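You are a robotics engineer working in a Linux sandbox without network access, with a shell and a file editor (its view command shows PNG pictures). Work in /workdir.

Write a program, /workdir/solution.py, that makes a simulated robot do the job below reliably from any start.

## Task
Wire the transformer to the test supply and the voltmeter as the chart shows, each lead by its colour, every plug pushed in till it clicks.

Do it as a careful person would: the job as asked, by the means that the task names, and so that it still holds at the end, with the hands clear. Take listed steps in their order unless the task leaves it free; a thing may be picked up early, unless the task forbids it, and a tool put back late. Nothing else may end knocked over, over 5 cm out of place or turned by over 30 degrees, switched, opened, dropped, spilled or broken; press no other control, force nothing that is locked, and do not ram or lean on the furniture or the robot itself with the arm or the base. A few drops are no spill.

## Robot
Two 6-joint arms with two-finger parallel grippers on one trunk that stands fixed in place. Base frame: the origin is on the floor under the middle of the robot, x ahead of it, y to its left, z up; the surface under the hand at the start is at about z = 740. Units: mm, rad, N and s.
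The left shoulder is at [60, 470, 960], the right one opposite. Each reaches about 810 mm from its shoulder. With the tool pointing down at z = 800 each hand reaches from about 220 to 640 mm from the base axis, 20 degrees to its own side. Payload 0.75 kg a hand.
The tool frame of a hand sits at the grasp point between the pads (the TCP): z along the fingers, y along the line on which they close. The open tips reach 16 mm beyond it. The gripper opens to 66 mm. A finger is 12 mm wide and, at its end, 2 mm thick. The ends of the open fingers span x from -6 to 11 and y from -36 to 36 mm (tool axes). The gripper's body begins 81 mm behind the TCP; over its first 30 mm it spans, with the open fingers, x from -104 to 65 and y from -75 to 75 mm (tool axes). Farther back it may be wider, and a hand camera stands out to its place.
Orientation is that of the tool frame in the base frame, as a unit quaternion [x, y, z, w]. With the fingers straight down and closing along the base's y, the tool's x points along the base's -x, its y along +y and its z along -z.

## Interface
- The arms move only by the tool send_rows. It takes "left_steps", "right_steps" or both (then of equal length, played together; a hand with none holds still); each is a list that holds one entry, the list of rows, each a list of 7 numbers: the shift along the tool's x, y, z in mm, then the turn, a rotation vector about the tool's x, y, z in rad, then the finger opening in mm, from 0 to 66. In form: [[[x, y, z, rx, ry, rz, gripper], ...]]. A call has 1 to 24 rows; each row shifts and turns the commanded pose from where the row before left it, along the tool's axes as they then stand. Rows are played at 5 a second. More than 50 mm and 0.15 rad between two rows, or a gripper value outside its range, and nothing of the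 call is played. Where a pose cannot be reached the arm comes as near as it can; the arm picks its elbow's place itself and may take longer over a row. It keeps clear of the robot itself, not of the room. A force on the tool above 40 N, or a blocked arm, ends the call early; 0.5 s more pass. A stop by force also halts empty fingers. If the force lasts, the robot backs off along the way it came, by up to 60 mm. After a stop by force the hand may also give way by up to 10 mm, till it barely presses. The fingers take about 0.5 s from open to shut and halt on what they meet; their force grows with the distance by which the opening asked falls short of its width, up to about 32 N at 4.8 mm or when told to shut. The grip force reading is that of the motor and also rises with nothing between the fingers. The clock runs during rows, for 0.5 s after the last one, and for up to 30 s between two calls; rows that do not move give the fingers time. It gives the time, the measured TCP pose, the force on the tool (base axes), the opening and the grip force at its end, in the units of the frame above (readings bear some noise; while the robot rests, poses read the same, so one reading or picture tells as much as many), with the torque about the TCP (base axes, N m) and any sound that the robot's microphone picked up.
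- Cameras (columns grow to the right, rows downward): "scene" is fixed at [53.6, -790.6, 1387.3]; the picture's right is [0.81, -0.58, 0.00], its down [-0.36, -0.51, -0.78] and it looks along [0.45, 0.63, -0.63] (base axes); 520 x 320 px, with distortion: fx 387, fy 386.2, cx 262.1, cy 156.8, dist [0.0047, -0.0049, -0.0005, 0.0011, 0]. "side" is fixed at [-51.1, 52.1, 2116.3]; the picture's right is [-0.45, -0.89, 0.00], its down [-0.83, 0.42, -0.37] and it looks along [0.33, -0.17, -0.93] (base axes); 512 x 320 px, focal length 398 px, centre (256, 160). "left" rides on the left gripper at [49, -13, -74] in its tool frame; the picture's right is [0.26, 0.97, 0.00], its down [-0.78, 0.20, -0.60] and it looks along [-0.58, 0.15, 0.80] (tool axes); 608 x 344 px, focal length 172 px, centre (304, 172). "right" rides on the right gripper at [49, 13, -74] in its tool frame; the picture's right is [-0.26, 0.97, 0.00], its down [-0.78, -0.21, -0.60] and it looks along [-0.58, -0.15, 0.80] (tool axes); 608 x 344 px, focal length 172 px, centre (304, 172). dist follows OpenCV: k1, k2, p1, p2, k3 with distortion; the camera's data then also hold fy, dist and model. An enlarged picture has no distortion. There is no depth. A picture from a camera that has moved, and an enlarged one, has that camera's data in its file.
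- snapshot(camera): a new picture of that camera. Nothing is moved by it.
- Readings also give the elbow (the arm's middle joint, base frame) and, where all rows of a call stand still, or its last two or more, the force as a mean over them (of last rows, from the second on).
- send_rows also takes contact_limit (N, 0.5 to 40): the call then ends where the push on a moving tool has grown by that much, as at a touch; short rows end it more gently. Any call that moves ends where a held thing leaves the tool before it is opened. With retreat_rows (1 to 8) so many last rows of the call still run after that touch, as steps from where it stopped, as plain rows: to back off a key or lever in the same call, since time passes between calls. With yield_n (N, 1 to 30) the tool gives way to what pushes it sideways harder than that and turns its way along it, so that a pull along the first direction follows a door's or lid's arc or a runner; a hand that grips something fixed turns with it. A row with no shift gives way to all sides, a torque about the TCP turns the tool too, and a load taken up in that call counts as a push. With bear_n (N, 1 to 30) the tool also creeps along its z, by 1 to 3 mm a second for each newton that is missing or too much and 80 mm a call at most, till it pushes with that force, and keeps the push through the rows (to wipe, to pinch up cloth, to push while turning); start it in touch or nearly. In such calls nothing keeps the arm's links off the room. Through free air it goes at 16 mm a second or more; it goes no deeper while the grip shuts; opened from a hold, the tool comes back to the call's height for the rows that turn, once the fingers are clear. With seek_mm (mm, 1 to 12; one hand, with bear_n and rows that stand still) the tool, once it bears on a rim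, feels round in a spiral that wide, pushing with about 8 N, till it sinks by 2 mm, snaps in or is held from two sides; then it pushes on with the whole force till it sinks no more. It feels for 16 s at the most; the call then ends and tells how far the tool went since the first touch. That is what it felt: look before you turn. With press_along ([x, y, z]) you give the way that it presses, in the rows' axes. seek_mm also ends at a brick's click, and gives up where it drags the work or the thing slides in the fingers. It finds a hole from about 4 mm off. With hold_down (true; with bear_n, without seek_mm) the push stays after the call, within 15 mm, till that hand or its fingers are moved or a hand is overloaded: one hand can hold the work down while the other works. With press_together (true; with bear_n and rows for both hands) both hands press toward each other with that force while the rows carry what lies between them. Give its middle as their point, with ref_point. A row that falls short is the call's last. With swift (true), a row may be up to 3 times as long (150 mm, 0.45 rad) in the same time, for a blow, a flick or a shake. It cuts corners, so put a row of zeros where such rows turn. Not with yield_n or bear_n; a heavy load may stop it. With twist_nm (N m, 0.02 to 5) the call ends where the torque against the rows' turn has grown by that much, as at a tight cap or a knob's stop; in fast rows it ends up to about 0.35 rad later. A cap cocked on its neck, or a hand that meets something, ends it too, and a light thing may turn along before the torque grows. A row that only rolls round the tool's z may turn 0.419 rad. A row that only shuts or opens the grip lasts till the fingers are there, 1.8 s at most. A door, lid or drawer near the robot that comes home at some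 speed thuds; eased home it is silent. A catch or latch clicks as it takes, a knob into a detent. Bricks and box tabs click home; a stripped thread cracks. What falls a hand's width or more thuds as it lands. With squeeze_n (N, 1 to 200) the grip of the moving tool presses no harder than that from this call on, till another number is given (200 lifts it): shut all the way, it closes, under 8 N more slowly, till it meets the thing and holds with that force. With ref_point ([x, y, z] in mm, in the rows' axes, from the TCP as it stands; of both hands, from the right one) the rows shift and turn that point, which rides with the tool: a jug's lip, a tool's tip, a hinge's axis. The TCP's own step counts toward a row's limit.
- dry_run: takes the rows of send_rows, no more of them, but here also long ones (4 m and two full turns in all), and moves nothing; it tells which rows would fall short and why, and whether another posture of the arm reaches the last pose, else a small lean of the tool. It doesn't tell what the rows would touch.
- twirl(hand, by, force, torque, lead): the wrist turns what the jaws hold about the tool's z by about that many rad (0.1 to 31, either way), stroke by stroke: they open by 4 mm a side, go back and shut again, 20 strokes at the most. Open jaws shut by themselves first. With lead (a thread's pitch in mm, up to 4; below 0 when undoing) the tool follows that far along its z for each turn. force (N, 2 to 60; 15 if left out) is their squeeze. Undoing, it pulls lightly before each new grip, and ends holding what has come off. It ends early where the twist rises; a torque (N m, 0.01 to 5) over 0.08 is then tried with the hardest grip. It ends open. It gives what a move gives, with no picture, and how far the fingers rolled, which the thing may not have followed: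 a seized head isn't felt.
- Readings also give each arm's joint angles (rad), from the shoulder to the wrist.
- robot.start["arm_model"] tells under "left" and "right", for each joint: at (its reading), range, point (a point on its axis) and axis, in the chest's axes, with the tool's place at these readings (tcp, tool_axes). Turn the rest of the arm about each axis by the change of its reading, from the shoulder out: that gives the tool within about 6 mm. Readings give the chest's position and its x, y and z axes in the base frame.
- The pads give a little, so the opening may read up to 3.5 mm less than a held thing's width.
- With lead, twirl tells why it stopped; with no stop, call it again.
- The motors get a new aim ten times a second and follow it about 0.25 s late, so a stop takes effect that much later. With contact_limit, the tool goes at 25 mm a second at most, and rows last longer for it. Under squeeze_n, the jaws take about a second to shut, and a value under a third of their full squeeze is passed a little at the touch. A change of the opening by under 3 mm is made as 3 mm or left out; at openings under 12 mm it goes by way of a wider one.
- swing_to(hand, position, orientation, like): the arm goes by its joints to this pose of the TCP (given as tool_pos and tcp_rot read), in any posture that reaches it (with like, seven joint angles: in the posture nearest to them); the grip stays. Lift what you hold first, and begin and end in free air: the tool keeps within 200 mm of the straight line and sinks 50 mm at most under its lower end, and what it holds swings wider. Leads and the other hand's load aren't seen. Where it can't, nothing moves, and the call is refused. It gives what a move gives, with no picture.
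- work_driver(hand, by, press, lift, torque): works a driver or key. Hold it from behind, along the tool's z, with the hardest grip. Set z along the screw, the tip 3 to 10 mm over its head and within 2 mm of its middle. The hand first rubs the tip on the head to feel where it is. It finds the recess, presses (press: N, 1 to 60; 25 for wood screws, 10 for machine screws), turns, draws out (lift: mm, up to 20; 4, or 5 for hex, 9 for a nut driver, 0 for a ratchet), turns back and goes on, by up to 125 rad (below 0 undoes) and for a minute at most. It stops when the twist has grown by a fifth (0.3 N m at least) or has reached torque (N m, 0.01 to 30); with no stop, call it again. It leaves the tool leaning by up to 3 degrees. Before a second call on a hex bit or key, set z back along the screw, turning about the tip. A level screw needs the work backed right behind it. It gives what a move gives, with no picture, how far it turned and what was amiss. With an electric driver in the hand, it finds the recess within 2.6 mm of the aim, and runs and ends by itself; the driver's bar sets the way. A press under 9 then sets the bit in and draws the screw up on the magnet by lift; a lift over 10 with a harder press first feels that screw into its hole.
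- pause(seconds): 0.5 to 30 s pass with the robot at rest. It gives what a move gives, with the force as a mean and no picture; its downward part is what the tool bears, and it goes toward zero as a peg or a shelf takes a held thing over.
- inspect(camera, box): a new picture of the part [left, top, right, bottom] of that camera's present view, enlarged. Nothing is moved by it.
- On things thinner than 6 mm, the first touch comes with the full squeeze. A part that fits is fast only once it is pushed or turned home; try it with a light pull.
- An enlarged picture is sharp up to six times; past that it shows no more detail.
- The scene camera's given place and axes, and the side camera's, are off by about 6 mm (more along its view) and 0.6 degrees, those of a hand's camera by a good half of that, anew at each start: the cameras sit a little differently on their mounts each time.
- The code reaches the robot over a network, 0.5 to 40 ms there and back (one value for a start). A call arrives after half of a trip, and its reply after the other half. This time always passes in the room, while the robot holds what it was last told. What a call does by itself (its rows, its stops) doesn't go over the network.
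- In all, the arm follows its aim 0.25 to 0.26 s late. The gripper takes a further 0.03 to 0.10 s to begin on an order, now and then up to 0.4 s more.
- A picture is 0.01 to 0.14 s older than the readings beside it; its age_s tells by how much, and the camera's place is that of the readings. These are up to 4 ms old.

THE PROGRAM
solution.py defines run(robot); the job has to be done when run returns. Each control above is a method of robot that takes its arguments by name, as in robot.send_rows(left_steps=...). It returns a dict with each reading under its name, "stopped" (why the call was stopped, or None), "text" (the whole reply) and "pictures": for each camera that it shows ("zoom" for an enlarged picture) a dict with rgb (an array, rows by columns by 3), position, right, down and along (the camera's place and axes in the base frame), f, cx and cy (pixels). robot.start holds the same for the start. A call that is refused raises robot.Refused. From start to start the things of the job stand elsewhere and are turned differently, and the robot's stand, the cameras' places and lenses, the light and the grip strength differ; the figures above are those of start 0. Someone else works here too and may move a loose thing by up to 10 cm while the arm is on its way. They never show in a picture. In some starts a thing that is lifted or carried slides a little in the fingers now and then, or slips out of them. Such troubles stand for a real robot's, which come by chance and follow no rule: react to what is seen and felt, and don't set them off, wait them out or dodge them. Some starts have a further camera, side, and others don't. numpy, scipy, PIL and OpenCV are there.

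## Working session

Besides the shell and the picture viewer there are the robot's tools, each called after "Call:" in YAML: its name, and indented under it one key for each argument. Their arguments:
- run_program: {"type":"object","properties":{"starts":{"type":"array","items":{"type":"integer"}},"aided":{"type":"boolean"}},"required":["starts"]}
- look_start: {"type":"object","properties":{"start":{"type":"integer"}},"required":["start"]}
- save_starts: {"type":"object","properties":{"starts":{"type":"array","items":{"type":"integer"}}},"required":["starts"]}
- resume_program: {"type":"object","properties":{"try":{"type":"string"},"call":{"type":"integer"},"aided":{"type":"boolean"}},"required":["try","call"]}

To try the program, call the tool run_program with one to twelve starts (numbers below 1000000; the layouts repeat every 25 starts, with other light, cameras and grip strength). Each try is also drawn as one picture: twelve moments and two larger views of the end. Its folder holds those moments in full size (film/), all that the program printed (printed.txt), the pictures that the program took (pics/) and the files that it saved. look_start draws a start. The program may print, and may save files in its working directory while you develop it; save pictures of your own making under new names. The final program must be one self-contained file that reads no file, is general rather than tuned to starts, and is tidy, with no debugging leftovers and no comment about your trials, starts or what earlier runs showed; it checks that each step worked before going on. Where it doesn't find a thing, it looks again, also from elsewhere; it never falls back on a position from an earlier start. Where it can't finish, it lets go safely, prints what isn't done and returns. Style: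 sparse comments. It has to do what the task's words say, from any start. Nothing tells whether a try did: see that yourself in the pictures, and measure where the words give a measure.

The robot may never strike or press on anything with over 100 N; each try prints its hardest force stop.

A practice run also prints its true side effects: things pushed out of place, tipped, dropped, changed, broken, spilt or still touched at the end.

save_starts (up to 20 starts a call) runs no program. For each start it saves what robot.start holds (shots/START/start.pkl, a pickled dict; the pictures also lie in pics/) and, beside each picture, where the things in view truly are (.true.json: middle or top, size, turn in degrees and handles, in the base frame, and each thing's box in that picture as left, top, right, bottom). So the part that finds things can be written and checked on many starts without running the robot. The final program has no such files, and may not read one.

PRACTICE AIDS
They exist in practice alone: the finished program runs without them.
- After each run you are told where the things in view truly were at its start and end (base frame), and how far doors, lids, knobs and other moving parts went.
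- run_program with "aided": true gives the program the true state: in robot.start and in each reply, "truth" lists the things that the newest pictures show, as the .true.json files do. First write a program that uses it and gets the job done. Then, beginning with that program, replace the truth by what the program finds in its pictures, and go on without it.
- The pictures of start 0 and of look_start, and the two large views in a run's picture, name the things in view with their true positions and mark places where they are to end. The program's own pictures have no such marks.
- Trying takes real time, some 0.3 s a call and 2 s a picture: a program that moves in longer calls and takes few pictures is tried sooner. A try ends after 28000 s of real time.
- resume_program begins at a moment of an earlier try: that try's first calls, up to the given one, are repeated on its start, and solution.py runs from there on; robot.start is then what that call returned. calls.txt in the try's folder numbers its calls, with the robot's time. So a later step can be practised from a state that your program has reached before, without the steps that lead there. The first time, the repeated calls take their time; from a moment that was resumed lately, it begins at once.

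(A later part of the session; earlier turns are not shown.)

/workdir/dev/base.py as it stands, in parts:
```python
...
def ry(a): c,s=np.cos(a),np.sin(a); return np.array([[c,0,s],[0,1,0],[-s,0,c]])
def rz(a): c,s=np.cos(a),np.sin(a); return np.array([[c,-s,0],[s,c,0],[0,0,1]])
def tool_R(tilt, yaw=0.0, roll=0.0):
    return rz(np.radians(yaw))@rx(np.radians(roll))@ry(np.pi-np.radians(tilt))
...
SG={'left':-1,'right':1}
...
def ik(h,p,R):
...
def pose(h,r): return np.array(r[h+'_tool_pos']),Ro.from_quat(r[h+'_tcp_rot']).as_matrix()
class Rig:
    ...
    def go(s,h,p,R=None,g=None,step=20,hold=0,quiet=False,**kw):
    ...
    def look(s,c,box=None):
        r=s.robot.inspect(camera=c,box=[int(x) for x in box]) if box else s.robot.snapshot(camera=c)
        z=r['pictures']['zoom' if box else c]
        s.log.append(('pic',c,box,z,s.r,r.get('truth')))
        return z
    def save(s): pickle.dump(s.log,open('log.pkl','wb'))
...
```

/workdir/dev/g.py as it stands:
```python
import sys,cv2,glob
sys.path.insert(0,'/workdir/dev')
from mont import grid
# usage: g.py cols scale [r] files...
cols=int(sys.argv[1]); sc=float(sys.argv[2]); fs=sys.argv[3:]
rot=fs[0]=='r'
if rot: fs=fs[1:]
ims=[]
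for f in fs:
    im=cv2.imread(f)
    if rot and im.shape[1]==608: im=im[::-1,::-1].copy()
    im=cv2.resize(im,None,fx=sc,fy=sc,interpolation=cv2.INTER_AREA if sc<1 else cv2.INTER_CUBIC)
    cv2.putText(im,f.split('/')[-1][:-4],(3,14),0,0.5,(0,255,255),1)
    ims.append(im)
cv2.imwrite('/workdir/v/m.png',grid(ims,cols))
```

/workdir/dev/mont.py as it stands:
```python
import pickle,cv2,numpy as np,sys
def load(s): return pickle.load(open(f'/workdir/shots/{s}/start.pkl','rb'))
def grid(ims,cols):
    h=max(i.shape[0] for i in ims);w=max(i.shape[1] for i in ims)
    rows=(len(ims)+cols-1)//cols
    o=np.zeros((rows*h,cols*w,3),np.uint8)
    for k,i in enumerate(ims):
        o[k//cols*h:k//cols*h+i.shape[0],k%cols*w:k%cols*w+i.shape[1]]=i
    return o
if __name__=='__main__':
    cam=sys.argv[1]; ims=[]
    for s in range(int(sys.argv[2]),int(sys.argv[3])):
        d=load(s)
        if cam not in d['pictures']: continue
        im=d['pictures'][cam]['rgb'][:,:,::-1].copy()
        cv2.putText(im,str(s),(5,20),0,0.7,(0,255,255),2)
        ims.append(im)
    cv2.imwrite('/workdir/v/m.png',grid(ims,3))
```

View /workdir/v/m.png

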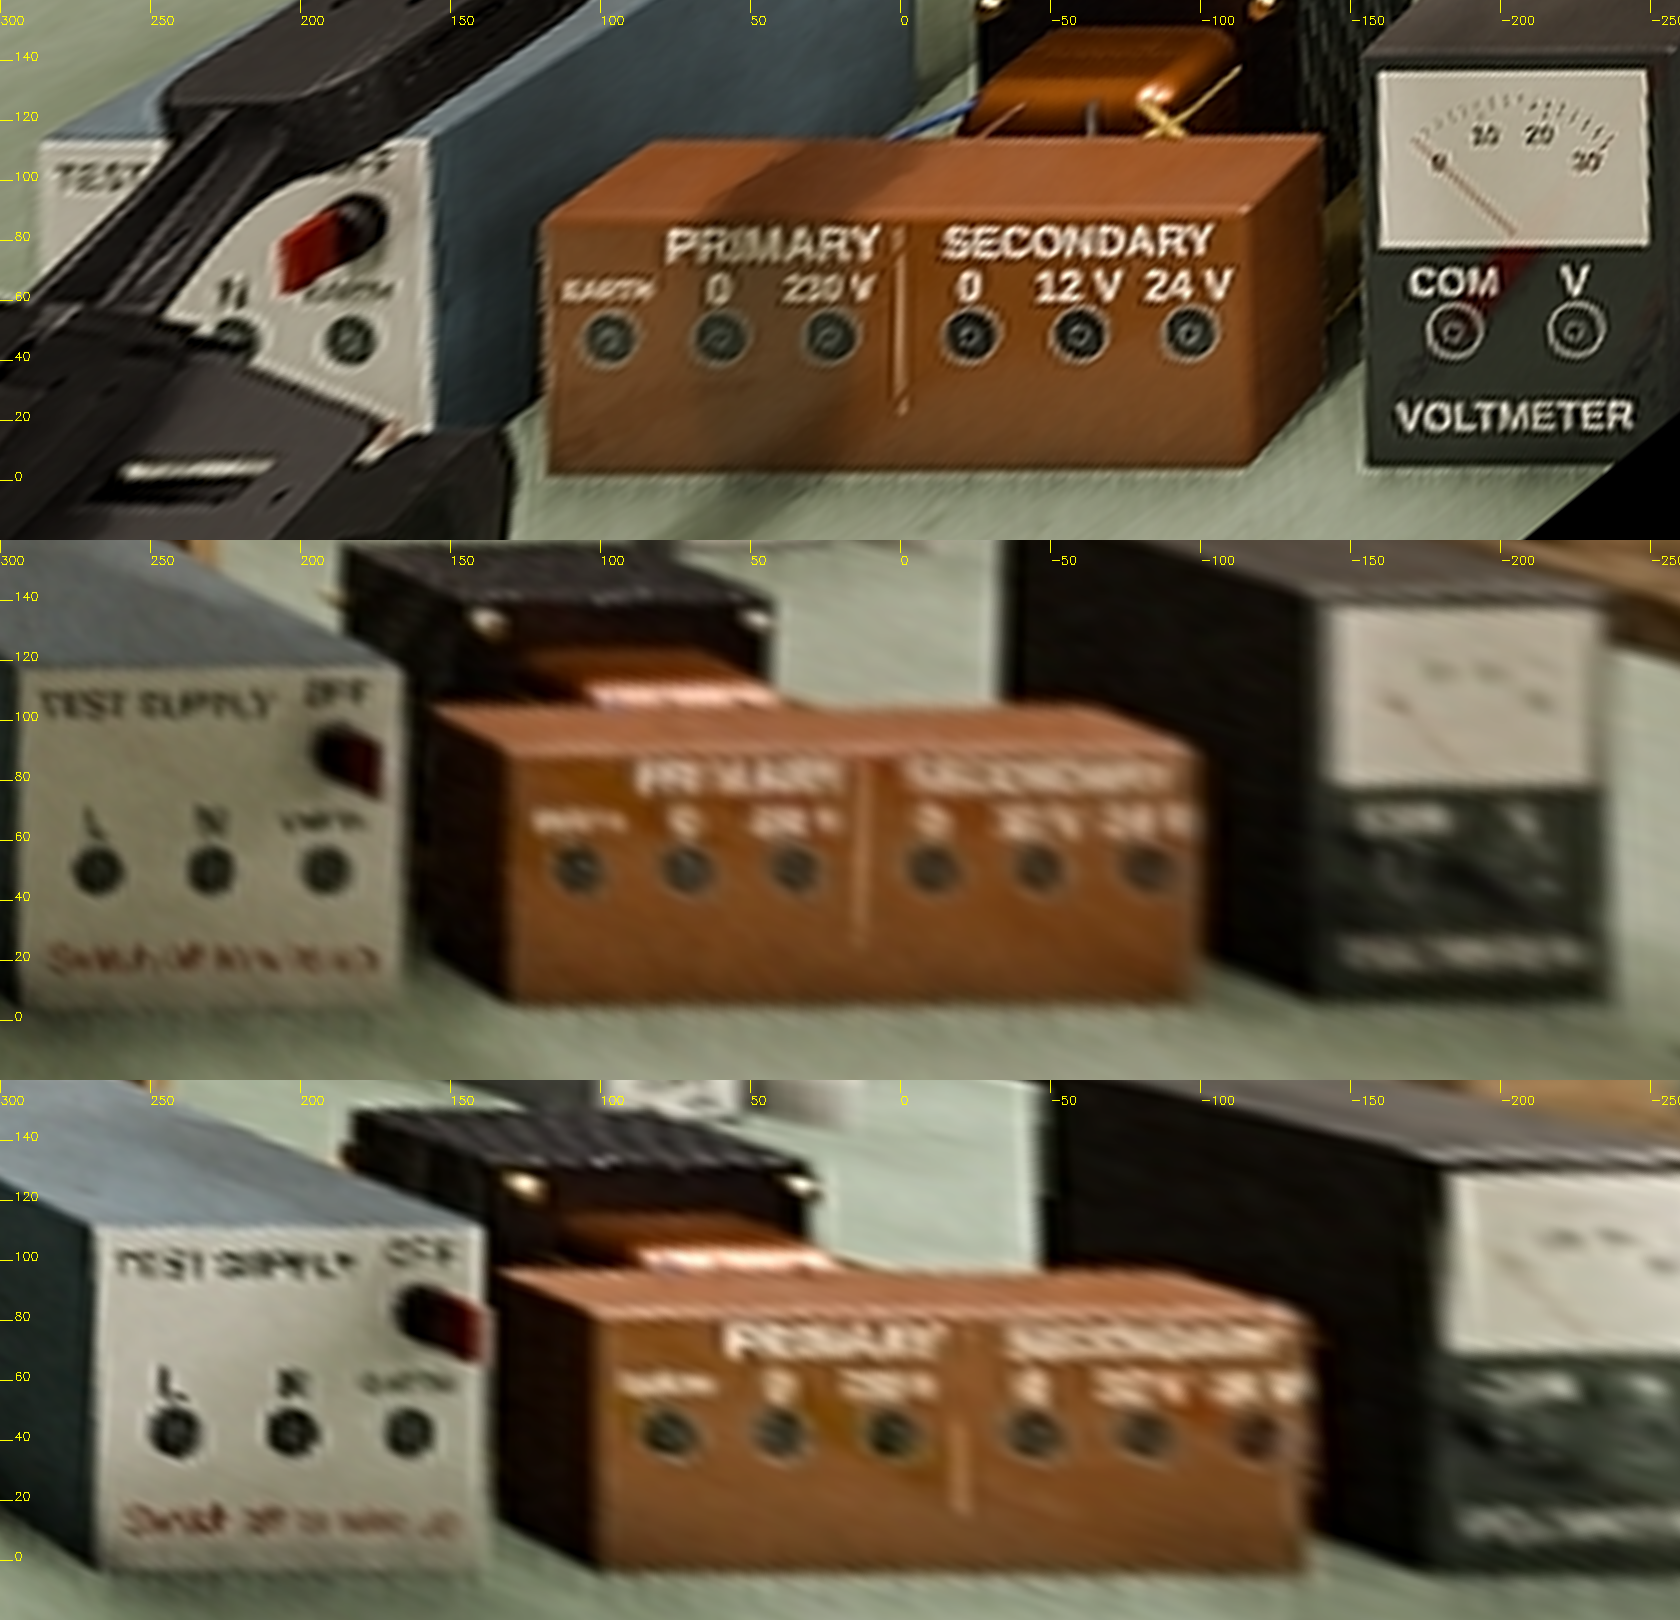

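```bash
cd /workdir; cat > dev/exp2.py <<'E'
def toolB(tilt,yaw=0,roll=0): return tool_R(tilt,yaw,roll)@rz(np.pi)
def run(robot):
    g=Rig(robot); h='left'
    T=[t for t in robot.start['truth'] if 'transformer' in t['name']][0]['centre']
    X=T[0]-67;Y=T[1]
    g.go('right',[330,-330,1000],tool_R(20))
    def plugs(tr): return [t for t in tr if t['name']=='brown plug']
    P=max(plugs(robot.start['truth']),key=lambda t:t['centre'][1]); c=np.array(P['centre']);yaw=P['yaw']+90
    d=np.array([np.cos(np.radians(yaw)),np.sin(np.radians(yaw)),0])
    R=toolB(30,yaw)
    g.go(h,c+[0,0,200],R@rz(-np.pi/2))
    g.go(h,c+[0,0,200],R)
    g.look(h)
    tcp=c-d*20+[0,0,12]
    g.go(h,tcp+[0,0,80],R,g=36)
    g.look(h); g.look(h,[204,80,404,193])
    g.go(h,tcp+[0,0,40],R)
    g.look(h,[204,80,404,193]); g.look('scene')
    g.go(h,tcp+[0,0,-15],R,step=5,contact_limit=6)
    g.look(h,[204,80,404,193])
    g.go(h,g.cmd[h][0],g=0,hold=3)
    g.look(h,[204,80,404,193])
    g.go(h,g.cmd[h][0]+[0,0,50])
    g.look(h,[204,80,404,193]);
    def state():
        z=g.look(h,[204,60,404,173]); tr=g.log[-1][5]
        p=pose(h,g.r)[0]
        P=min(plugs(tr),key=lambda t:np.linalg.norm(np.array(t['centre'])-p))
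        print('plug',P['centre'],P['yaw'],P['tilt'],P['foot_top_z'],'tcp',p,[ (t['centre'],t['yaw']) for t in tr if 'transf' in t['name']])
        return np.array(P['centre']),P['yaw']+90,P['tilt']
    S=np.array([X,Y+257,785.])
    g.go(h,S-[80,0,-20],toolB(30))
    tgt=S-[26.5+8,0,0]
    for k in range(5):
        c,yaw,tilt=state()
        p,R=g.cmd[h]
        Rn=rz(-np.radians(yaw))@ry(np.radians(90-tilt))@R if k<2 else R
        g.go(h,p+(tgt-c)*(1 if k else .7),Rn,hold=2)
    state(); g.look(h); g.look('scene')
    for k in range(12):
        r=g.go(h,g.cmd[h][0]+[3,0,0],hold=2); print(r['text'][:120].replace('\n','|'),r[h+'_moment'],r[h+'_joint angles'],[k for k in r if 'sound' in k or 'heard' in k])
        state()
        if r['stopped']: break
    g.go(h,g.cmd[h][0]-[6,0,0],g=25,hold=2); state()
    g.go(h,g.cmd[h][0]+[-20,0,50]); state()
    g.save(); print('\n'*3000)
E
cat dev/base.py dev/exp2.py > solution.py
```

```text
(no output)
```

Call:
run_program:
  starts: [3]
  aided: true

```text
start 3: the program ran to its end; ended at 44 s after 58 calls; force stops 0; side effects: none; picture: runs/005_start3/film.png
truly, at the start (base frame, mm): brown lead middle [275.0, 200.0, 743.0]; brown plug middle [382.0, 232.0, 746.0], turned -92.0 degrees; brown plug middle [380.0, 160.0, 746.0], turned -92.0 degrees; blue lead middle [285.0, 336.0, 743.0]; blue plug middle [397.0, 344.0, 746.0], turned -105.0 degrees; blue plug middle [379.0, 274.0, 746.0], turned -105.0 degrees; green lead middle [332.0, 55.0, 743.0]; green plug middle [443.0, 72.0, 746.0], turned -100.0 degrees; green plug middle [431.0, 2.0, 746.0], turned -100.0 degrees; black lead middle [362.0, -200.0, 743.0]; black plug middle [472.0, -178.0, 746.0], turned -97.0 degrees;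 black plug middle [462.0, -249.0, 746.0], turned -97.0 degrees; red lead middle [315.0, -75.0, 743.0]; red plug middle [423.0, -48.0, 746.0], turned -95.0 degrees; red plug middle [418.0, -120.0, 746.0], turned -95.0 degrees; rewound transformer middle [587.0, 50.0, 792.0], turned -90.0 degrees
truly, at the end (base frame, mm): brown lead middle [356.0, 289.0, 744.0]; brown plug middle [493.0, 303.0, 746.0], turned -99.0 degrees; brown plug middle [387.0, 164.0, 746.0], turned -142.0 degrees; blue lead middle [285.0, 336.0, 743.0]; blue plug middle [397.0, 344.0, 746.0], turned -105.0 degrees; blue plug middle [379.0, 274.0, 746.0], turned -105.0 degrees; green lead middle [332.0, 55.0, 743.0]; green plug middle [443.0, 72.0, 746.0], turned -100.0 degrees; green plug middle [431.0, 2.0, 746.0], turned -100.0 degrees; black lead middle [362.0, -200.0, 743.0]; black plug middle [472.0, -178.0, 746.0], turned -97.0 degrees; black plug middle [462.0, -249.0, 746.0], turned -97.0 degrees; red lead middle [315.0, -75.0, 743.0]; red plug middle [423.0, -48.0, 746.0], turned -95.0 degrees; red plug middle [418.0, -120.0, 746.0], turned -95.0 degrees; rewound transformer middle [587.0, 50.0, 792.0], turned -90.0 degrees
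```

```bash
cd /workdir/runs; d=$(ls -d * | tail -1); echo $d; grep -v '^$' $d/printed.txt | cut -c1-330; cd $d/pics; ls *.png | tr '\n' ' '
```

```text
005_start3
1 right to [ 330. -330. 1000.] err [ 0.1  2.6 -2.7] F [8.6, 8.6, 3.1] gap 66.1 0.1 3.2  
2 left to [382. 232. 946.] err [-0.7 -2.4 -5.8] F [10.0, -12.1, -1.2] gap 66.1 0.0 7.5  
3 left to [382. 232. 946.] err [-0.8 -0.7 -4.7] F [7.4, -8.8, -2.1] gap 66.1 0.0 11.4  
5 left to [362.01 232.7  838.  ] err [ 2.09 -1.1   7.8 ] F [2.2, -2.2, 5.6] gap 36.1 0.0 13.4  
8 left to [362.01 232.7  798.  ] err [ 3.19 -2.8   8.2 ] F [1.6, -1.2, 5.0] gap 36.1 0.0 14.5  
11 left to [362.01 232.7  743.  ] err [ 0.89 -0.5  12.2 ] F [4.7, -5.7, -6.9] gap 36.1 0.3 17.4 stopped in row 12 (left hand): the force on the tool changed by as much as was asked; the commanded pose now lies on the row's line, as far along as the tool got 
13 left to [362.01 232.7  743.  ] err [-0.31  0.1  12.1 ] F [4.0, -3.9, 0.1] gap 11.8 32.6 18.9  
15 left to [362.01 232.7  793.  ] err [-0.01  0.2   8.9 ] F [6.5, -6.5, -9.2] gap 11.8 32.5 20.2  
17 left to [440. 307. 805.] err [-4.8 -0.5  9.8] F [-3.9, 0.8, -3.1] gap 11.8 33.4 22.2  
plug [454.0, 304.0, 805.0] -93.0 88 [798.0, 813.0] tcp [435.2 306.5 814.8] [([587.0, 50.0, 792.0], -90.0)]
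19 left to [462.05 309.1  791.  ] err [-2.05 -2.3  17.7 ] F [-11.0, 5.4, 3.0] gap 11.8 33.0 23.7  
plug [478.0, 305.0, 799.0] -90.0 87 [791.0, 807.0] tcp [460.  306.8 808.7] [([587.0, 50.0, 792.0], -90.0)]
21 left to [469.55 311.1  777.  ] err [-1.85 -2.7  18.4 ] F [-12.1, 5.0, 2.9] gap 11.8 32.8 24.8  
plug [485.0, 307.0, 785.0] -90.0 84 [775.0, 794.0] tcp [467.7 308.4 795.4] [([587.0, 50.0, 792.0], -90.0)]
23 left to [470.05 311.1  777.  ] err [-1.95 -2.8  18.6 ] F [-10.9, 4.5, 3.0] gap 11.8 33.1 25.9  
plug [485.0, 307.0, 785.0] -90.0 84 [775.0, 794.0] tcp [468.1 308.3 795.6] [([587.0, 50.0, 792.0], -90.0)]
25 left to [470.55 311.1  777.  ] err [-1.95 -1.8  18.2 ] F [-9.8, 4.0, 3.5] gap 11.8 33.0 27.1  
plug [486.0, 308.0, 784.0] -90.0 84 [775.0, 793.0] tcp [468.6 309.3 795.2] [([587.0, 50.0, 792.0], -90.0)]
27 left to [470.05 310.1  778.  ] err [-1.45 -0.7  17.2 ] F [-7.9, 4.8, 0.7] gap 11.8 32.6 28.2  
plug [486.0, 308.0, 784.0] -90.0 84 [775.0, 793.0] tcp [468.6 309.4 795.2] [([587.0, 50.0, 792.0], -90.0)]
31 left to [473.05 310.1  778.  ] err [-2.05 -1.3  18.3 ] F [-10.8, 5.4, 3.3] gap 11.8 33.2 29.3  
time: 29.3|left_tool_pos: [471.0, 308.8, 796.3]|left_tcp_rot: [0.976, 0.026, 0.217, -0.004]|left_force: [-10.8, 5.4, 3.3 [-0.25, -0.21, -0.18] [0.468, 0.419, 0.0, 2.04, -0.63, 0.361, -2.065] []
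plug [488.0, 307.0, 785.0] -91.0 84 [776.0, 795.0] tcp [471.  308.8 796.3] [([587.0, 50.0, 792.0], -90.0)]
33 left to [476.05 310.1  778.  ] err [-2.25 -1.9  19.  ] F [-13.2, 5.9, 3.3] gap 11.8 32.4 30.5  
time: 30.5|left_tool_pos: [473.8, 308.2, 797.0]|left_tcp_rot: [0.976, 0.026, 0.216, -0.004]|left_force: [-13.2, 5.9, 3.3 [-0.26, -0.21, -0.17] [0.466, 0.424, 0.0, 2.028, -0.618, 0.367, -2.079] []
plug [491.0, 306.0, 786.0] -90.0 84 [777.0, 795.0] tcp [473.8 308.2 797. ] [([587.0, 50.0, 792.0], -90.0)]
35 left to [479.05 310.1  778.  ] err [-2.45 -1.1  18.8 ] F [-11.4, 5.7, 2.9] gap 11.8 32.8 31.6  
time: 31.6|left_tool_pos: [476.6, 309.0, 796.8]|left_tcp_rot: [0.976, 0.026, 0.216, -0.004]|left_force: [-11.4, 5.7, 2.9 [-0.26, -0.22, -0.18] [0.461, 0.428, 0.0, 2.018, -0.606, 0.368, -2.094] []
plug [493.0, 307.0, 786.0] -91.0 84 [777.0, 795.0] tcp [476.6 309.  796.8] [([587.0, 50.0, 792.0], -90.0)]
37 left to [482.05 310.1  778.  ] err [-4.95 -1.2  17.1 ] F [-18.2, 5.6, 5.9] gap 11.8 33.2 32.7  
time: 32.7|left_tool_pos: [477.1, 308.9, 795.1]|left_tcp_rot: [0.977, 0.026, 0.213, -0.006]|left_force: [-18.2, 5.6, 5.9 [-0.28, -0.23, -0.16] [0.461, 0.435, 0.0, 2.011, -0.593, 0.375, -2.107] []
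plug [494.0, 307.0, 784.0] -90.0 84 [775.0, 793.0] tcp [477.1 308.9 795.1] [([587.0, 50.0, 792.0], -90.0)]
39 left to [485.05 310.1  778.  ] err [-7.85 -1.4  16.8 ] F [-20.9, 7.6, 5.5] gap 11.8 32.7 33.8  
time: 33.8|left_tool_pos: [477.2, 308.7, 794.8]|left_tcp_rot: [0.977, 0.027, 0.211, -0.006]|left_force: [-20.9, 7.6, 5.5 [-0.23, -0.28, -0.17] [0.461, 0.438, 0.0, 2.007, -0.585, 0.38, -2.115] []
plug [494.0, 307.0, 784.0] -90.0 84 [774.0, 793.0] tcp [477.2 308.7 794.8] [([587.0, 50.0, 792.0], -90.0)]
41 left to [488.05 310.1  778.  ] err [-10.75  -1.8   14.4 ] F [-28.1, 6.9, 7.7] gap 11.8 32.9 35.0  
time: 35.0|left_tool_pos: [477.3, 308.3, 792.4]|left_tcp_rot: [0.978, 0.027, 0.208, -0.007]|left_force: [-28.1, 6.9, 7.7 [-0.27, -0.26, -0.14] [0.461, 0.445, 0.0, 2.0, -0.572, 0.384, -2.126] []
plug [494.0, 307.0, 781.0] -90.0 83 [772.0, 791.0] tcp [477.3 308.3 792.4] [([587.0, 50.0, 792.0], -90.0)]
43 left to [491.05 310.1  778.  ] err [-13.55  -1.8   12.8 ] F [-31.4, 8.3, 7.8] gap 11.8 32.6 36.1  
time: 36.1|left_tool_pos: [477.5, 308.3, 790.8]|left_tcp_rot: [0.979, 0.028, 0.203, -0.009]|left_force: [-31.4, 8.3, 7.8 [-0.28, -0.27, -0.18] [0.461, 0.452, 0.0, 1.991, -0.56, 0.394, -2.138] []
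plug [494.0, 307.0, 780.0] -90.0 86 [771.0, 789.0] tcp [477.5 308.3 790.8] [([587.0, 50.0, 792.0], -90.0)]
45 left to [494.05 310.1  778.  ] err [-15.95  -1.7   10.  ] F [-33.4, 7.9, 7.8] gap 11.8 33.2 37.2  
time: 37.2|left_tool_pos: [478.1, 308.4, 788.0]|left_tcp_rot: [0.979, 0.027, 0.2, -0.011]|left_force: [-33.4, 7.9, 7.8]| [-0.26, -0.24, -0.12] [0.459, 0.463, 0.0, 1.984, -0.548, 0.398, -2.15] []
plug [494.0, 307.0, 778.0] -91.0 90 [771.0, 785.0] tcp [478.1 308.4 788. ] [([587.0, 50.0, 792.0], -90.0)]
47 left to [497.05 310.1  778.  ] err [-17.65  -1.8    6.5 ] F [-35.7, 9.4, 5.8] gap 11.8 32.7 38.3  
time: 38.3|left_tool_pos: [479.4, 308.3, 784.5]|left_tcp_rot: [0.98, 0.029, 0.195, -0.013]|left_force: [-35.7, 9.4, 5.8] [-0.35, -0.27, -0.1] [0.459, 0.476, 0.0, 1.97, -0.536, 0.408, -2.161] []
plug [494.0, 307.0, 775.0] -90.0 96 [766.0, 785.0] tcp [479.4 308.3 784.5] [([587.0, 50.0, 792.0], -90.0)]
49 left to [500.05 310.1  778.  ] err [-19.55  -1.7    4.1 ] F [-37.8, 9.3, 3.5] gap 11.8 33.0 39.5  
time: 39.5|left_tool_pos: [480.5, 308.4, 782.1]|left_tcp_rot: [0.981, 0.027, 0.192, -0.014]|left_force: [-37.8, 9.3, 3.5 [-0.32, -0.24, -0.16] [0.456, 0.485, 0.0, 1.963, -0.527, 0.408, -2.175] []
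plug [494.0, 307.0, 773.0] -91.0 101 [762.0, 785.0] tcp [480.5 308.4 782.1] [([587.0, 50.0, 792.0], -90.0)]
51 left to [503.05 310.1  778.  ] err [-20.15  -1.3    0.7 ] F [-36.8, 8.6, 1.9] gap 11.8 32.8 40.6  
time: 40.6|left_tool_pos: [482.9, 308.8, 778.7]|left_tcp_rot: [0.981, 0.027, 0.19, -0.015]|left_force: [-36.8, 8.6, 1.9] [-0.3, -0.19, -0.15] [0.452, 0.499, 0.0, 1.95, -0.518, 0.414, -2.187] []
plug [495.0, 307.0, 770.0] -91.0 107 [756.0, 785.0] tcp [482.9 308.8 778.7] [([587.0, 50.0, 792.0], -90.0)]
53 left to [506.05 310.1  778.  ] err [-21.15  -1.4   -0.5 ] F [-36.0, 9.4, 0.0] gap 11.8 33.3 41.7  
time: 41.7|left_tool_pos: [484.9, 308.7, 777.5]|left_tcp_rot: [0.982, 0.028, 0.188, -0.016]|left_force: [-36.0, 9.4, 0.0 [-0.36, -0.15, -0.17] [0.45, 0.508, 0.0, 1.937, -0.508, 0.419, -2.197] []
plug [495.0, 307.0, 769.0] -91.0 111 [753.0, 785.0] tcp [484.9 308.7 777.5] [([587.0, 50.0, 792.0], -90.0)]
55 left to [500.05 310.1  778.  ] err [-4.45 -1.    4.4 ] F [9.0, -5.0, -7.4] gap 24.7 0.0 42.8  
plug [493.0, 303.0, 746.0] -99.0 90 [740.0, 753.0] tcp [495.6 309.1 782.4] [([587.0, 50.0, 792.0], -90.0)]
57 left to [480.05 310.1  828.  ] err [ 2.85 -1.    5.5 ] F [13.1, -5.2, -7.0] gap 24.7 0.0 44.1  
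plug [493.0, 303.0, 746.0] -99.0 90 [740.0, 753.0] tcp [482.9 309.1 833.5] [([587.0, 50.0, 792.0], -90.0)]
000_left.png 000_right.png 000_scene.png 000_side.png 005_left.png 008_left.png 009_zoom.png 011_zoom.png 012_scene.png 014_zoom.png 016_zoom.png 019_zoom.png 021_zoom.png 023_zoom.png 025_zoom.png 028_zoom.png 030_zoom.png 032_zoom.png 033_left.png 034_scene.png 036_zoom.png 038_zoom.png 040_zoom.png 042_zoom.png 045_zoom.png 047_zoom.png 049_zoom.png 051_zoom.png 053_zoom.png 056_zoom.png 058_zoom.png 060_zoom.png 062_zoom.png 064_zoom.png 
```

```bash
cd /workdir/runs/005_start3/pics; python3 /workdir/dev/g.py 3 1 005_left.png 008_left.png 009_zoom.png 011_zoom.png 014_zoom.png 016_zoom.png 019_zoom.png 021_zoom.png 032_zoom.png 033_left.png 034_scene.png 042_zoom.png
```

```text
(no output)
```

View /workdir/v/m.png

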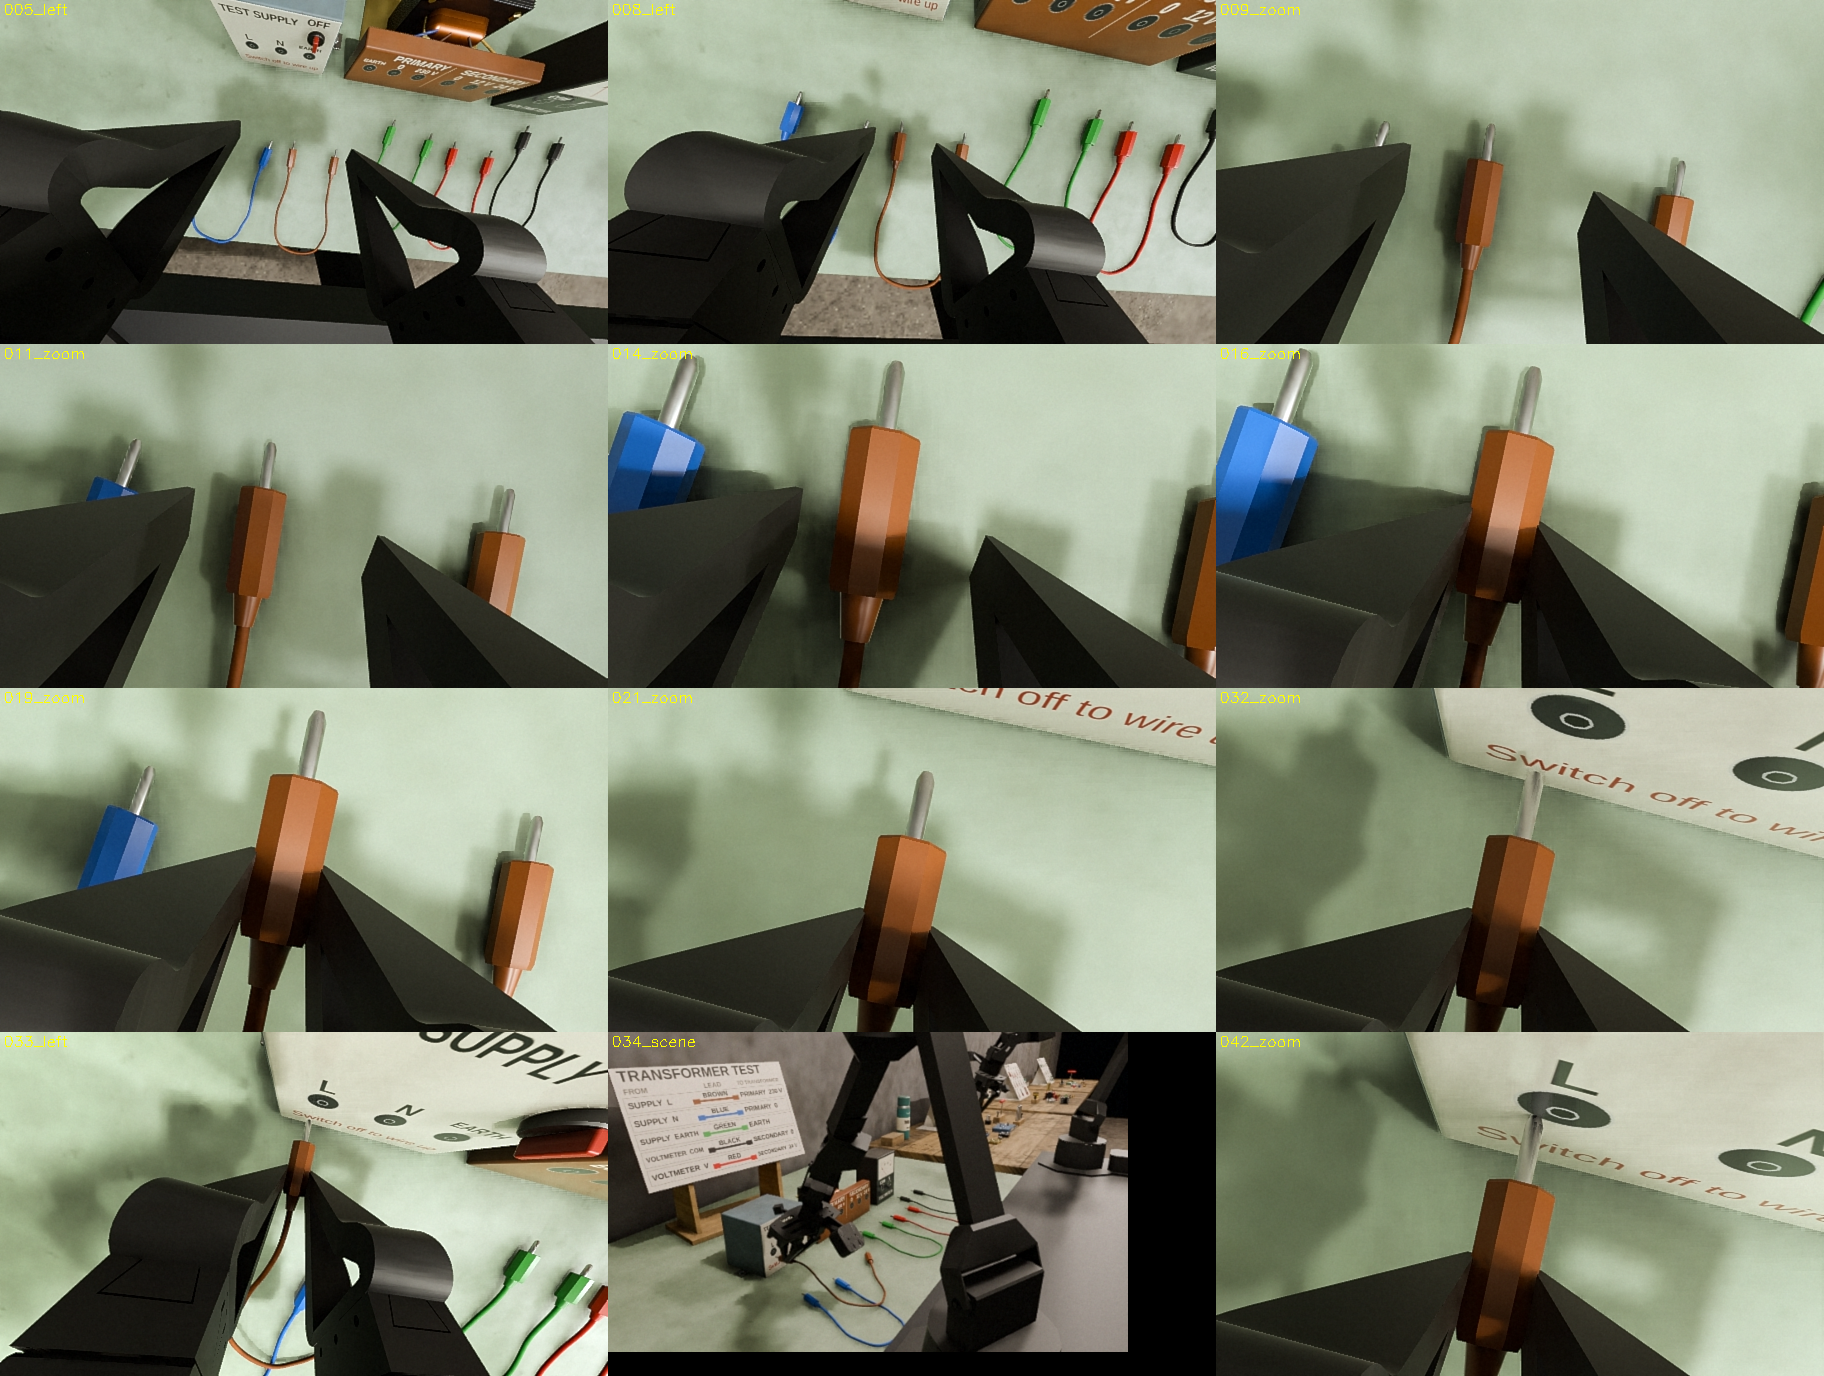

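```bash
cd /workdir; cat >> dev/base.py <<'E'
def toolB(tilt,yaw=0,roll=0): return tool_R(tilt,yaw,roll)@rz(np.pi)
def proj(c,P):
    d=np.asarray(P)-np.array(c['position']);z=d@np.array(c['along'])
    return np.stack([c['cx']+c['f']*(d@np.array(c['right']))/z,c['cy']+c['f']*(d@np.array(c['down']))/z],-1)
E
cat > dev/exp3.py <<'E'
def run(robot):
    g=Rig(robot); rng=np.random.default_rng(int(robot.start['left_tool_pos'][0]*10))
    T=[t for t in robot.start['truth'] if 'transformer' in t['name']][0]['centre']
    X=T[0]-67;Y=T[1]
    g.go('right',[330,-380,1000],tool_R(20),quiet=True)
    for h in('left','right'):
        s=-SG[h]
        g.go(h,[330,s*250,1000],tool_R(30)@rz(-s*np.pi/2),quiet=True)
        g.go(h,[330,s*150,1000],toolB(45),quiet=True)
        g.look(h)
        n=0
        while n<16:
            near=n%2
            y=Y+s*rng.uniform(-100,280)
            if near: p=np.array([X-rng.uniform(55,90),y,rng.uniform(800,830)]);R=toolB(rng.uniform(30,40),rng.normal()*5,rng.normal()*10)
            else: p=np.array([X-rng.uniform(90,260),y,rng.uniform(820,980)]);R=toolB(rng.uniform(35,60),rng.normal()*15,rng.normal()*8)
            q=ik(h,p,R)
            if q is None or q[1]>1.05 or q[2]<.7 or q[4]<.25 or abs(q[3])>1.5 or abs(q[5])>2.9: continue
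            n+=1
            g.go(h,(p+g.cmd[h][0])/2+[-20,0,40],quiet=True)
            g.go(h,p,R,quiet=True,hold=2)
            c=g.look(h)
            u=proj(c,[X,np.clip(y,Y-210,Y+220),785]); w=260 if near else 240
            u=np.clip(u,[w/2,w*.283],[608-w/2,344-w*.283])
            g.look(h,[u[0]-w/2,u[1]-w*.283,u[0]+w/2,u[1]+w*.283])
        g.go(h,[330,s*250,900],toolB(30),quiet=True)
        for gap in(66,40,24,12,0):
            g.go(h,g.cmd[h][0],g=gap,hold=3,quiet=True); g.look(h); g.look(h,[228,110,380,196])
        g.go(h,[330,s*380,1000],toolB(20),g=66,quiet=True)
    g.save(); print('\n'*3000)
E
cat dev/base.py dev/exp3.py > solution.py
```

```text
(no output)
```

Call:
run_program:
  starts: [2,6,13,22]
  aided: true

```text
start 2: the program ran to its end; ended at 166 s after 169 calls; force stops 0; side effects: none; picture: runs/006_start2/film.png
truly, at the start (base frame, mm): brown lead middle [354.0, 143.0, 743.0]; brown plug middle [468.0, 144.0, 746.0], turned -111.0 degrees; brown plug middle [442.0, 77.0, 746.0], turned -111.0 degrees; blue lead middle [282.0, 248.0, 743.0]; blue plug middle [394.0, 257.0, 746.0], turned -105.0 degrees; blue plug middle [376.0, 187.0, 746.0], turned -105.0 degrees; green lead middle [306.0, -36.0, 743.0]; green plug middle [417.0, -19.0, 746.0], turned -100.0 degrees; green plug middle [405.0, -90.0, 746.0], turned -100.0 degrees; black lead middle [282.0, -261.0, 744.0]; black plug middle [395.0, -262.0, 747.0], turned -111.0 degrees; black plug middle [368.0, -337.0, 746.0], turned -112.0 degrees; red lead middle [304.0, -199.0, 744.0]; red plug middle [396.0, -136.0, 746.0], turned -74.0 degrees; red plug middle [416.0, -205.0, 746.0], turned -75.0 degrees; rewound transformer middle [587.0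, -50.0, 792.0], turned -90.0 degrees
truly, at the end (base frame, mm): brown lead middle [354.0, 143.0, 743.0]; brown plug middle [468.0, 144.0, 746.0], turned -111.0 degrees; brown plug middle [442.0, 77.0, 746.0], turned -111.0 degrees; blue lead middle [282.0, 248.0, 743.0]; blue plug middle [394.0, 257.0, 746.0], turned -105.0 degrees; blue plug middle [376.0, 187.0, 746.0], turned -105.0 degrees; green lead middle [306.0, -36.0, 743.0]; green plug middle [417.0, -19.0, 746.0], turned -100.0 degrees; green plug middle [405.0, -90.0, 746.0], turned -100.0 degrees; black lead middle [282.0, -261.0, 744.0]; black plug middle [395.0, -262.0, 747.0], turned -111.0 degrees; black plug middle [368.0, -337.0, 746.0], turned -112.0 degrees; red lead middle [304.0, -199.0, 744.0]; red plug middle [396.0, -136.0, 746.0], turned -74.0 degrees; red plug middle [416.0, -205.0, 746.0], turned -75.0 degrees

start 6: the program ran to its end; ended at 164 s after 169 calls; force stops 3, the hardest at 57 N; side effects: none; picture: runs/006_start6/film.png
truly, at the start (base frame, mm): brown lead middle [304.0, 208.0, 743.0]; brown plug middle [416.0, 205.0, 746.0], turned -110.0 degrees; brown plug middle [391.0, 137.0, 746.0], turned -110.0 degrees; blue lead middle [360.0, 297.0, 743.0]; blue plug middle [460.0, 347.0, 746.0], turned -82.0 degrees; blue plug middle [470.0, 276.0, 746.0], turned -82.0 degrees; green lead middle [344.0, 31.0, 743.0]; green plug middle [453.0, 58.0, 746.0], turned -95.0 degrees; green plug middle [447.0, -13.0, 746.0], turned -95.0 degrees; black lead middle [245.0, -183.0, 743.0]; black plug middle [356.0, -167.0, 747.0], turned -103.0 degrees; black plug middle [341.0, -240.0, 746.0], turned -101.0 degrees; red lead middle [348.0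, -139.0, 743.0]; red plug middle [429.0, -62.0, 746.0], turned -65.0 degrees; red plug middle [459.0, -128.0, 746.0], turned -65.0 degrees; rewound transformer middle [587.0, 50.0, 792.0], turned -90.0 degrees
truly, at the end (base frame, mm): brown lead middle [305.0, 209.0, 743.0]; brown plug middle [417.0, 205.0, 746.0], turned -114.0 degrees; brown plug middle [391.0, 137.0, 746.0], turned -110.0 degrees; blue lead middle [359.0, 299.0, 743.0]; blue plug middle [460.0, 347.0, 746.0], turned -82.0 degrees; blue plug middle [470.0, 276.0, 746.0], turned -82.0 degrees; green lead middle [344.0, 31.0, 743.0]; green plug middle [453.0, 58.0, 746.0], turned -95.0 degrees; green plug middle [447.0, -13.0, 746.0], turned -95.0 degrees; black lead middle [245.0, -183.0, 743.0]; black plug middle [356.0, -167.0, 747.0], turned -103.0 degrees; black plug middle [341.0, -240.0, 746.0], turned -101.0 degrees; red lead middle [348.0, -139.0, 743.0]; red plug middle [429.0, -62.0, 746.0], turned -65.0 degrees; red plug middle [459.0, -128.0, 746.0], turned -65.0 degrees; rewound transformer middle [587.0, 50.0, 792.0], turned -90.0 degrees

start 13: the program ran to its end; ended at 163 s after 169 calls; force stops 1, the hardest at 50 N; side effects: none; picture: runs/006_start13/film.png
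truly, at the start (base frame, mm): brown lead middle [350.0, 30.0, 743.0]; brown plug middle [444.0, 91.0, 746.0], turned -76.0 degrees; brown plug middle [461.0, 21.0, 746.0], turned -76.0 degrees; blue lead middle [353.0, 159.0, 743.0]; blue plug middle [443.0, 227.0, 746.0], turned -72.0 degrees; blue plug middle [465.0, 158.0, 746.0], turned -72.0 degrees; green lead middle [326.0, -130.0, 743.0]; green plug middle [423.0, -74.0, 746.0], turned -79.0 degrees; green plug middle [437.0, -145.0, 746.0], turned -79.0 degrees; black lead middle [392.0, -495.0, 743.0]; black plug middle [466.0, -410.0, 746.0], turned -60.0 degrees; black plug middle [502.0, -472.0, 746.0], turned -60.0 degrees; red lead middle [319.0, -250.0, 743.0]; red plug middle [428.0, -222.0, 746.0], turned -94.0 degrees; red plug middle [422.0, -294.0, 746.0], turned -94.0 degrees; rewound transformer middle [587.0, -100.0, 792.0], turned -90.0 degrees
truly, at the end (base frame, mm): brown lead middle [350.0, 30.0, 743.0]; brown plug middle [444.0, 91.0, 746.0], turned -76.0 degrees; brown plug middle [461.0, 21.0, 746.0], turned -76.0 degrees; blue lead middle [353.0, 159.0, 743.0]; blue plug middle [443.0, 227.0, 746.0], turned -72.0 degrees; blue plug middle [465.0, 158.0, 746.0], turned -72.0 degrees; green lead middle [326.0, -130.0, 743.0]; green plug middle [423.0, -74.0, 746.0], turned -79.0 degrees; green plug middle [437.0, -145.0, 746.0], turned -79.0 degrees; black lead middle [392.0, -495.0, 743.0]; black plug middle [466.0, -410.0, 746.0], turned -60.0 degrees; black plug middle [502.0, -472.0, 746.0], turned -60.0 degrees; red lead middle [319.0, -250.0, 743.0]; red plug middle [428.0, -222.0, 746.0], turned -94.0 degrees; red plug middle [422.0, -294.0, 746.0], turned -94.0 degrees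; wire spool middle [845.0, 477.0, 770.0], turned -85.0 degrees

start 22: the program ran to its end; ended at 172 s after 169 calls; force stops 0; side effects: none; picture: runs/006_start22/film.png
truly, at the start (base frame, mm): brown lead middle [317.0, 188.0, 743.0]; brown plug middle [405.0, 252.0, 746.0], turned -72.0 degrees; brown plug middle [431.0, 190.0, 746.0], turned -75.0 degrees; blue lead middle [366.0, 458.0, 743.0]; blue plug middle [474.0, 427.0, 746.0], turned -124.0 degrees; blue plug middle [433.0, 368.0, 746.0], turned -124.0 degrees; green lead middle [252.0, 95.0, 743.0]; green plug middle [364.0, 87.0, 746.0], turned -111.0 degrees; green plug middle [337.0, 24.0, 746.0], turned -111.0 degrees; black lead middle [337.0, -269.0, 743.0]; black plug middle [449.0, -257.0, 746.0], turned -103.0 degrees; black plug middle [433.0, -327.0, 746.0], turned -103.0 degrees; red lead middle [270.0, -35.0, 743.0]; red plug middle [381.0, -26.0, 746.0], turned -104.0 degrees; red plug middle [364.0, -96.0, 746.0], turned -104.0 degrees; rewound transformer middle [537.0, 50.0, 792.0], turned -90.0 degrees
truly, at the end (base frame, mm): brown lead middle [317.0, 188.0, 743.0]; brown plug middle [405.0, 252.0, 746.0], turned -72.0 degrees; brown plug middle [431.0, 190.0, 746.0], turned -75.0 degrees; blue lead middle [366.0, 458.0, 743.0]; blue plug middle [474.0, 427.0, 746.0], turned -124.0 degrees; blue plug middle [433.0, 368.0, 746.0], turned -124.0 degrees; green lead middle [252.0, 95.0, 743.0]; green plug middle [364.0, 87.0, 746.0], turned -111.0 degrees; green plug middle [337.0, 24.0, 746.0], turned -111.0 degrees; black lead middle [337.0, -269.0, 743.0]; black plug middle [449.0, -257.0, 746.0], turned -103.0 degrees; black plug middle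 [433.0, -327.0, 746.0], turned -103.0 degrees; red lead middle [270.0, -35.0, 743.0]; red plug middle [381.0, -26.0, 746.0], turned -104.0 degrees; red plug middle [364.0, -96.0, 746.0], turned -104.0 degrees; rewound transformer middle [537.0, 50.0, 792.0], turned -90.0 degrees
```

```bash
cd /workdir/runs; cat 006*/printed.txt | grep -v '^$' | cut -c1-200; cd 006_start13/pics; python3 /workdir/dev/g.py 3 1 $(ls *left.png *zoom.png | sed -n '2,8p;35,39p')
```

```text
94 right to [ 443.4  -233.43  812.57] err [ 93.5  -56.17  64.73] F [-2.4, 0.6, 5.6] gap 66.0 0.0 100.0 stopped in row 11 (right hand): the force on the tool passed its limit at 50 N (the readings are 
18 left to [446.22 299.21 805.77] err [ 35.18 -11.01  54.53] F [0.7, -4.0, 7.8] gap 64.9 0.1 22.4 stopped in row 3 (left hand): the force on the tool passed its limit at 57 N (the readings are from af
42 left to [446.71 271.1  810.81] err [ 74.79 -11.2   60.59] F [3.4, -1.3, 7.5] gap 65.1 0.0 44.9 stopped in row 7 (left hand): the force on the tool passed its limit at 48 N (the readings are from af
50 left to [439.42 273.96 825.13] err [  63.98 -143.86   18.77] F [16.9, -10.6, 1.7] gap 66.0 0.1 52.8 stopped in row 5 (left hand): the force on the tool passed its limit at 40 N (the readings are fr
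```

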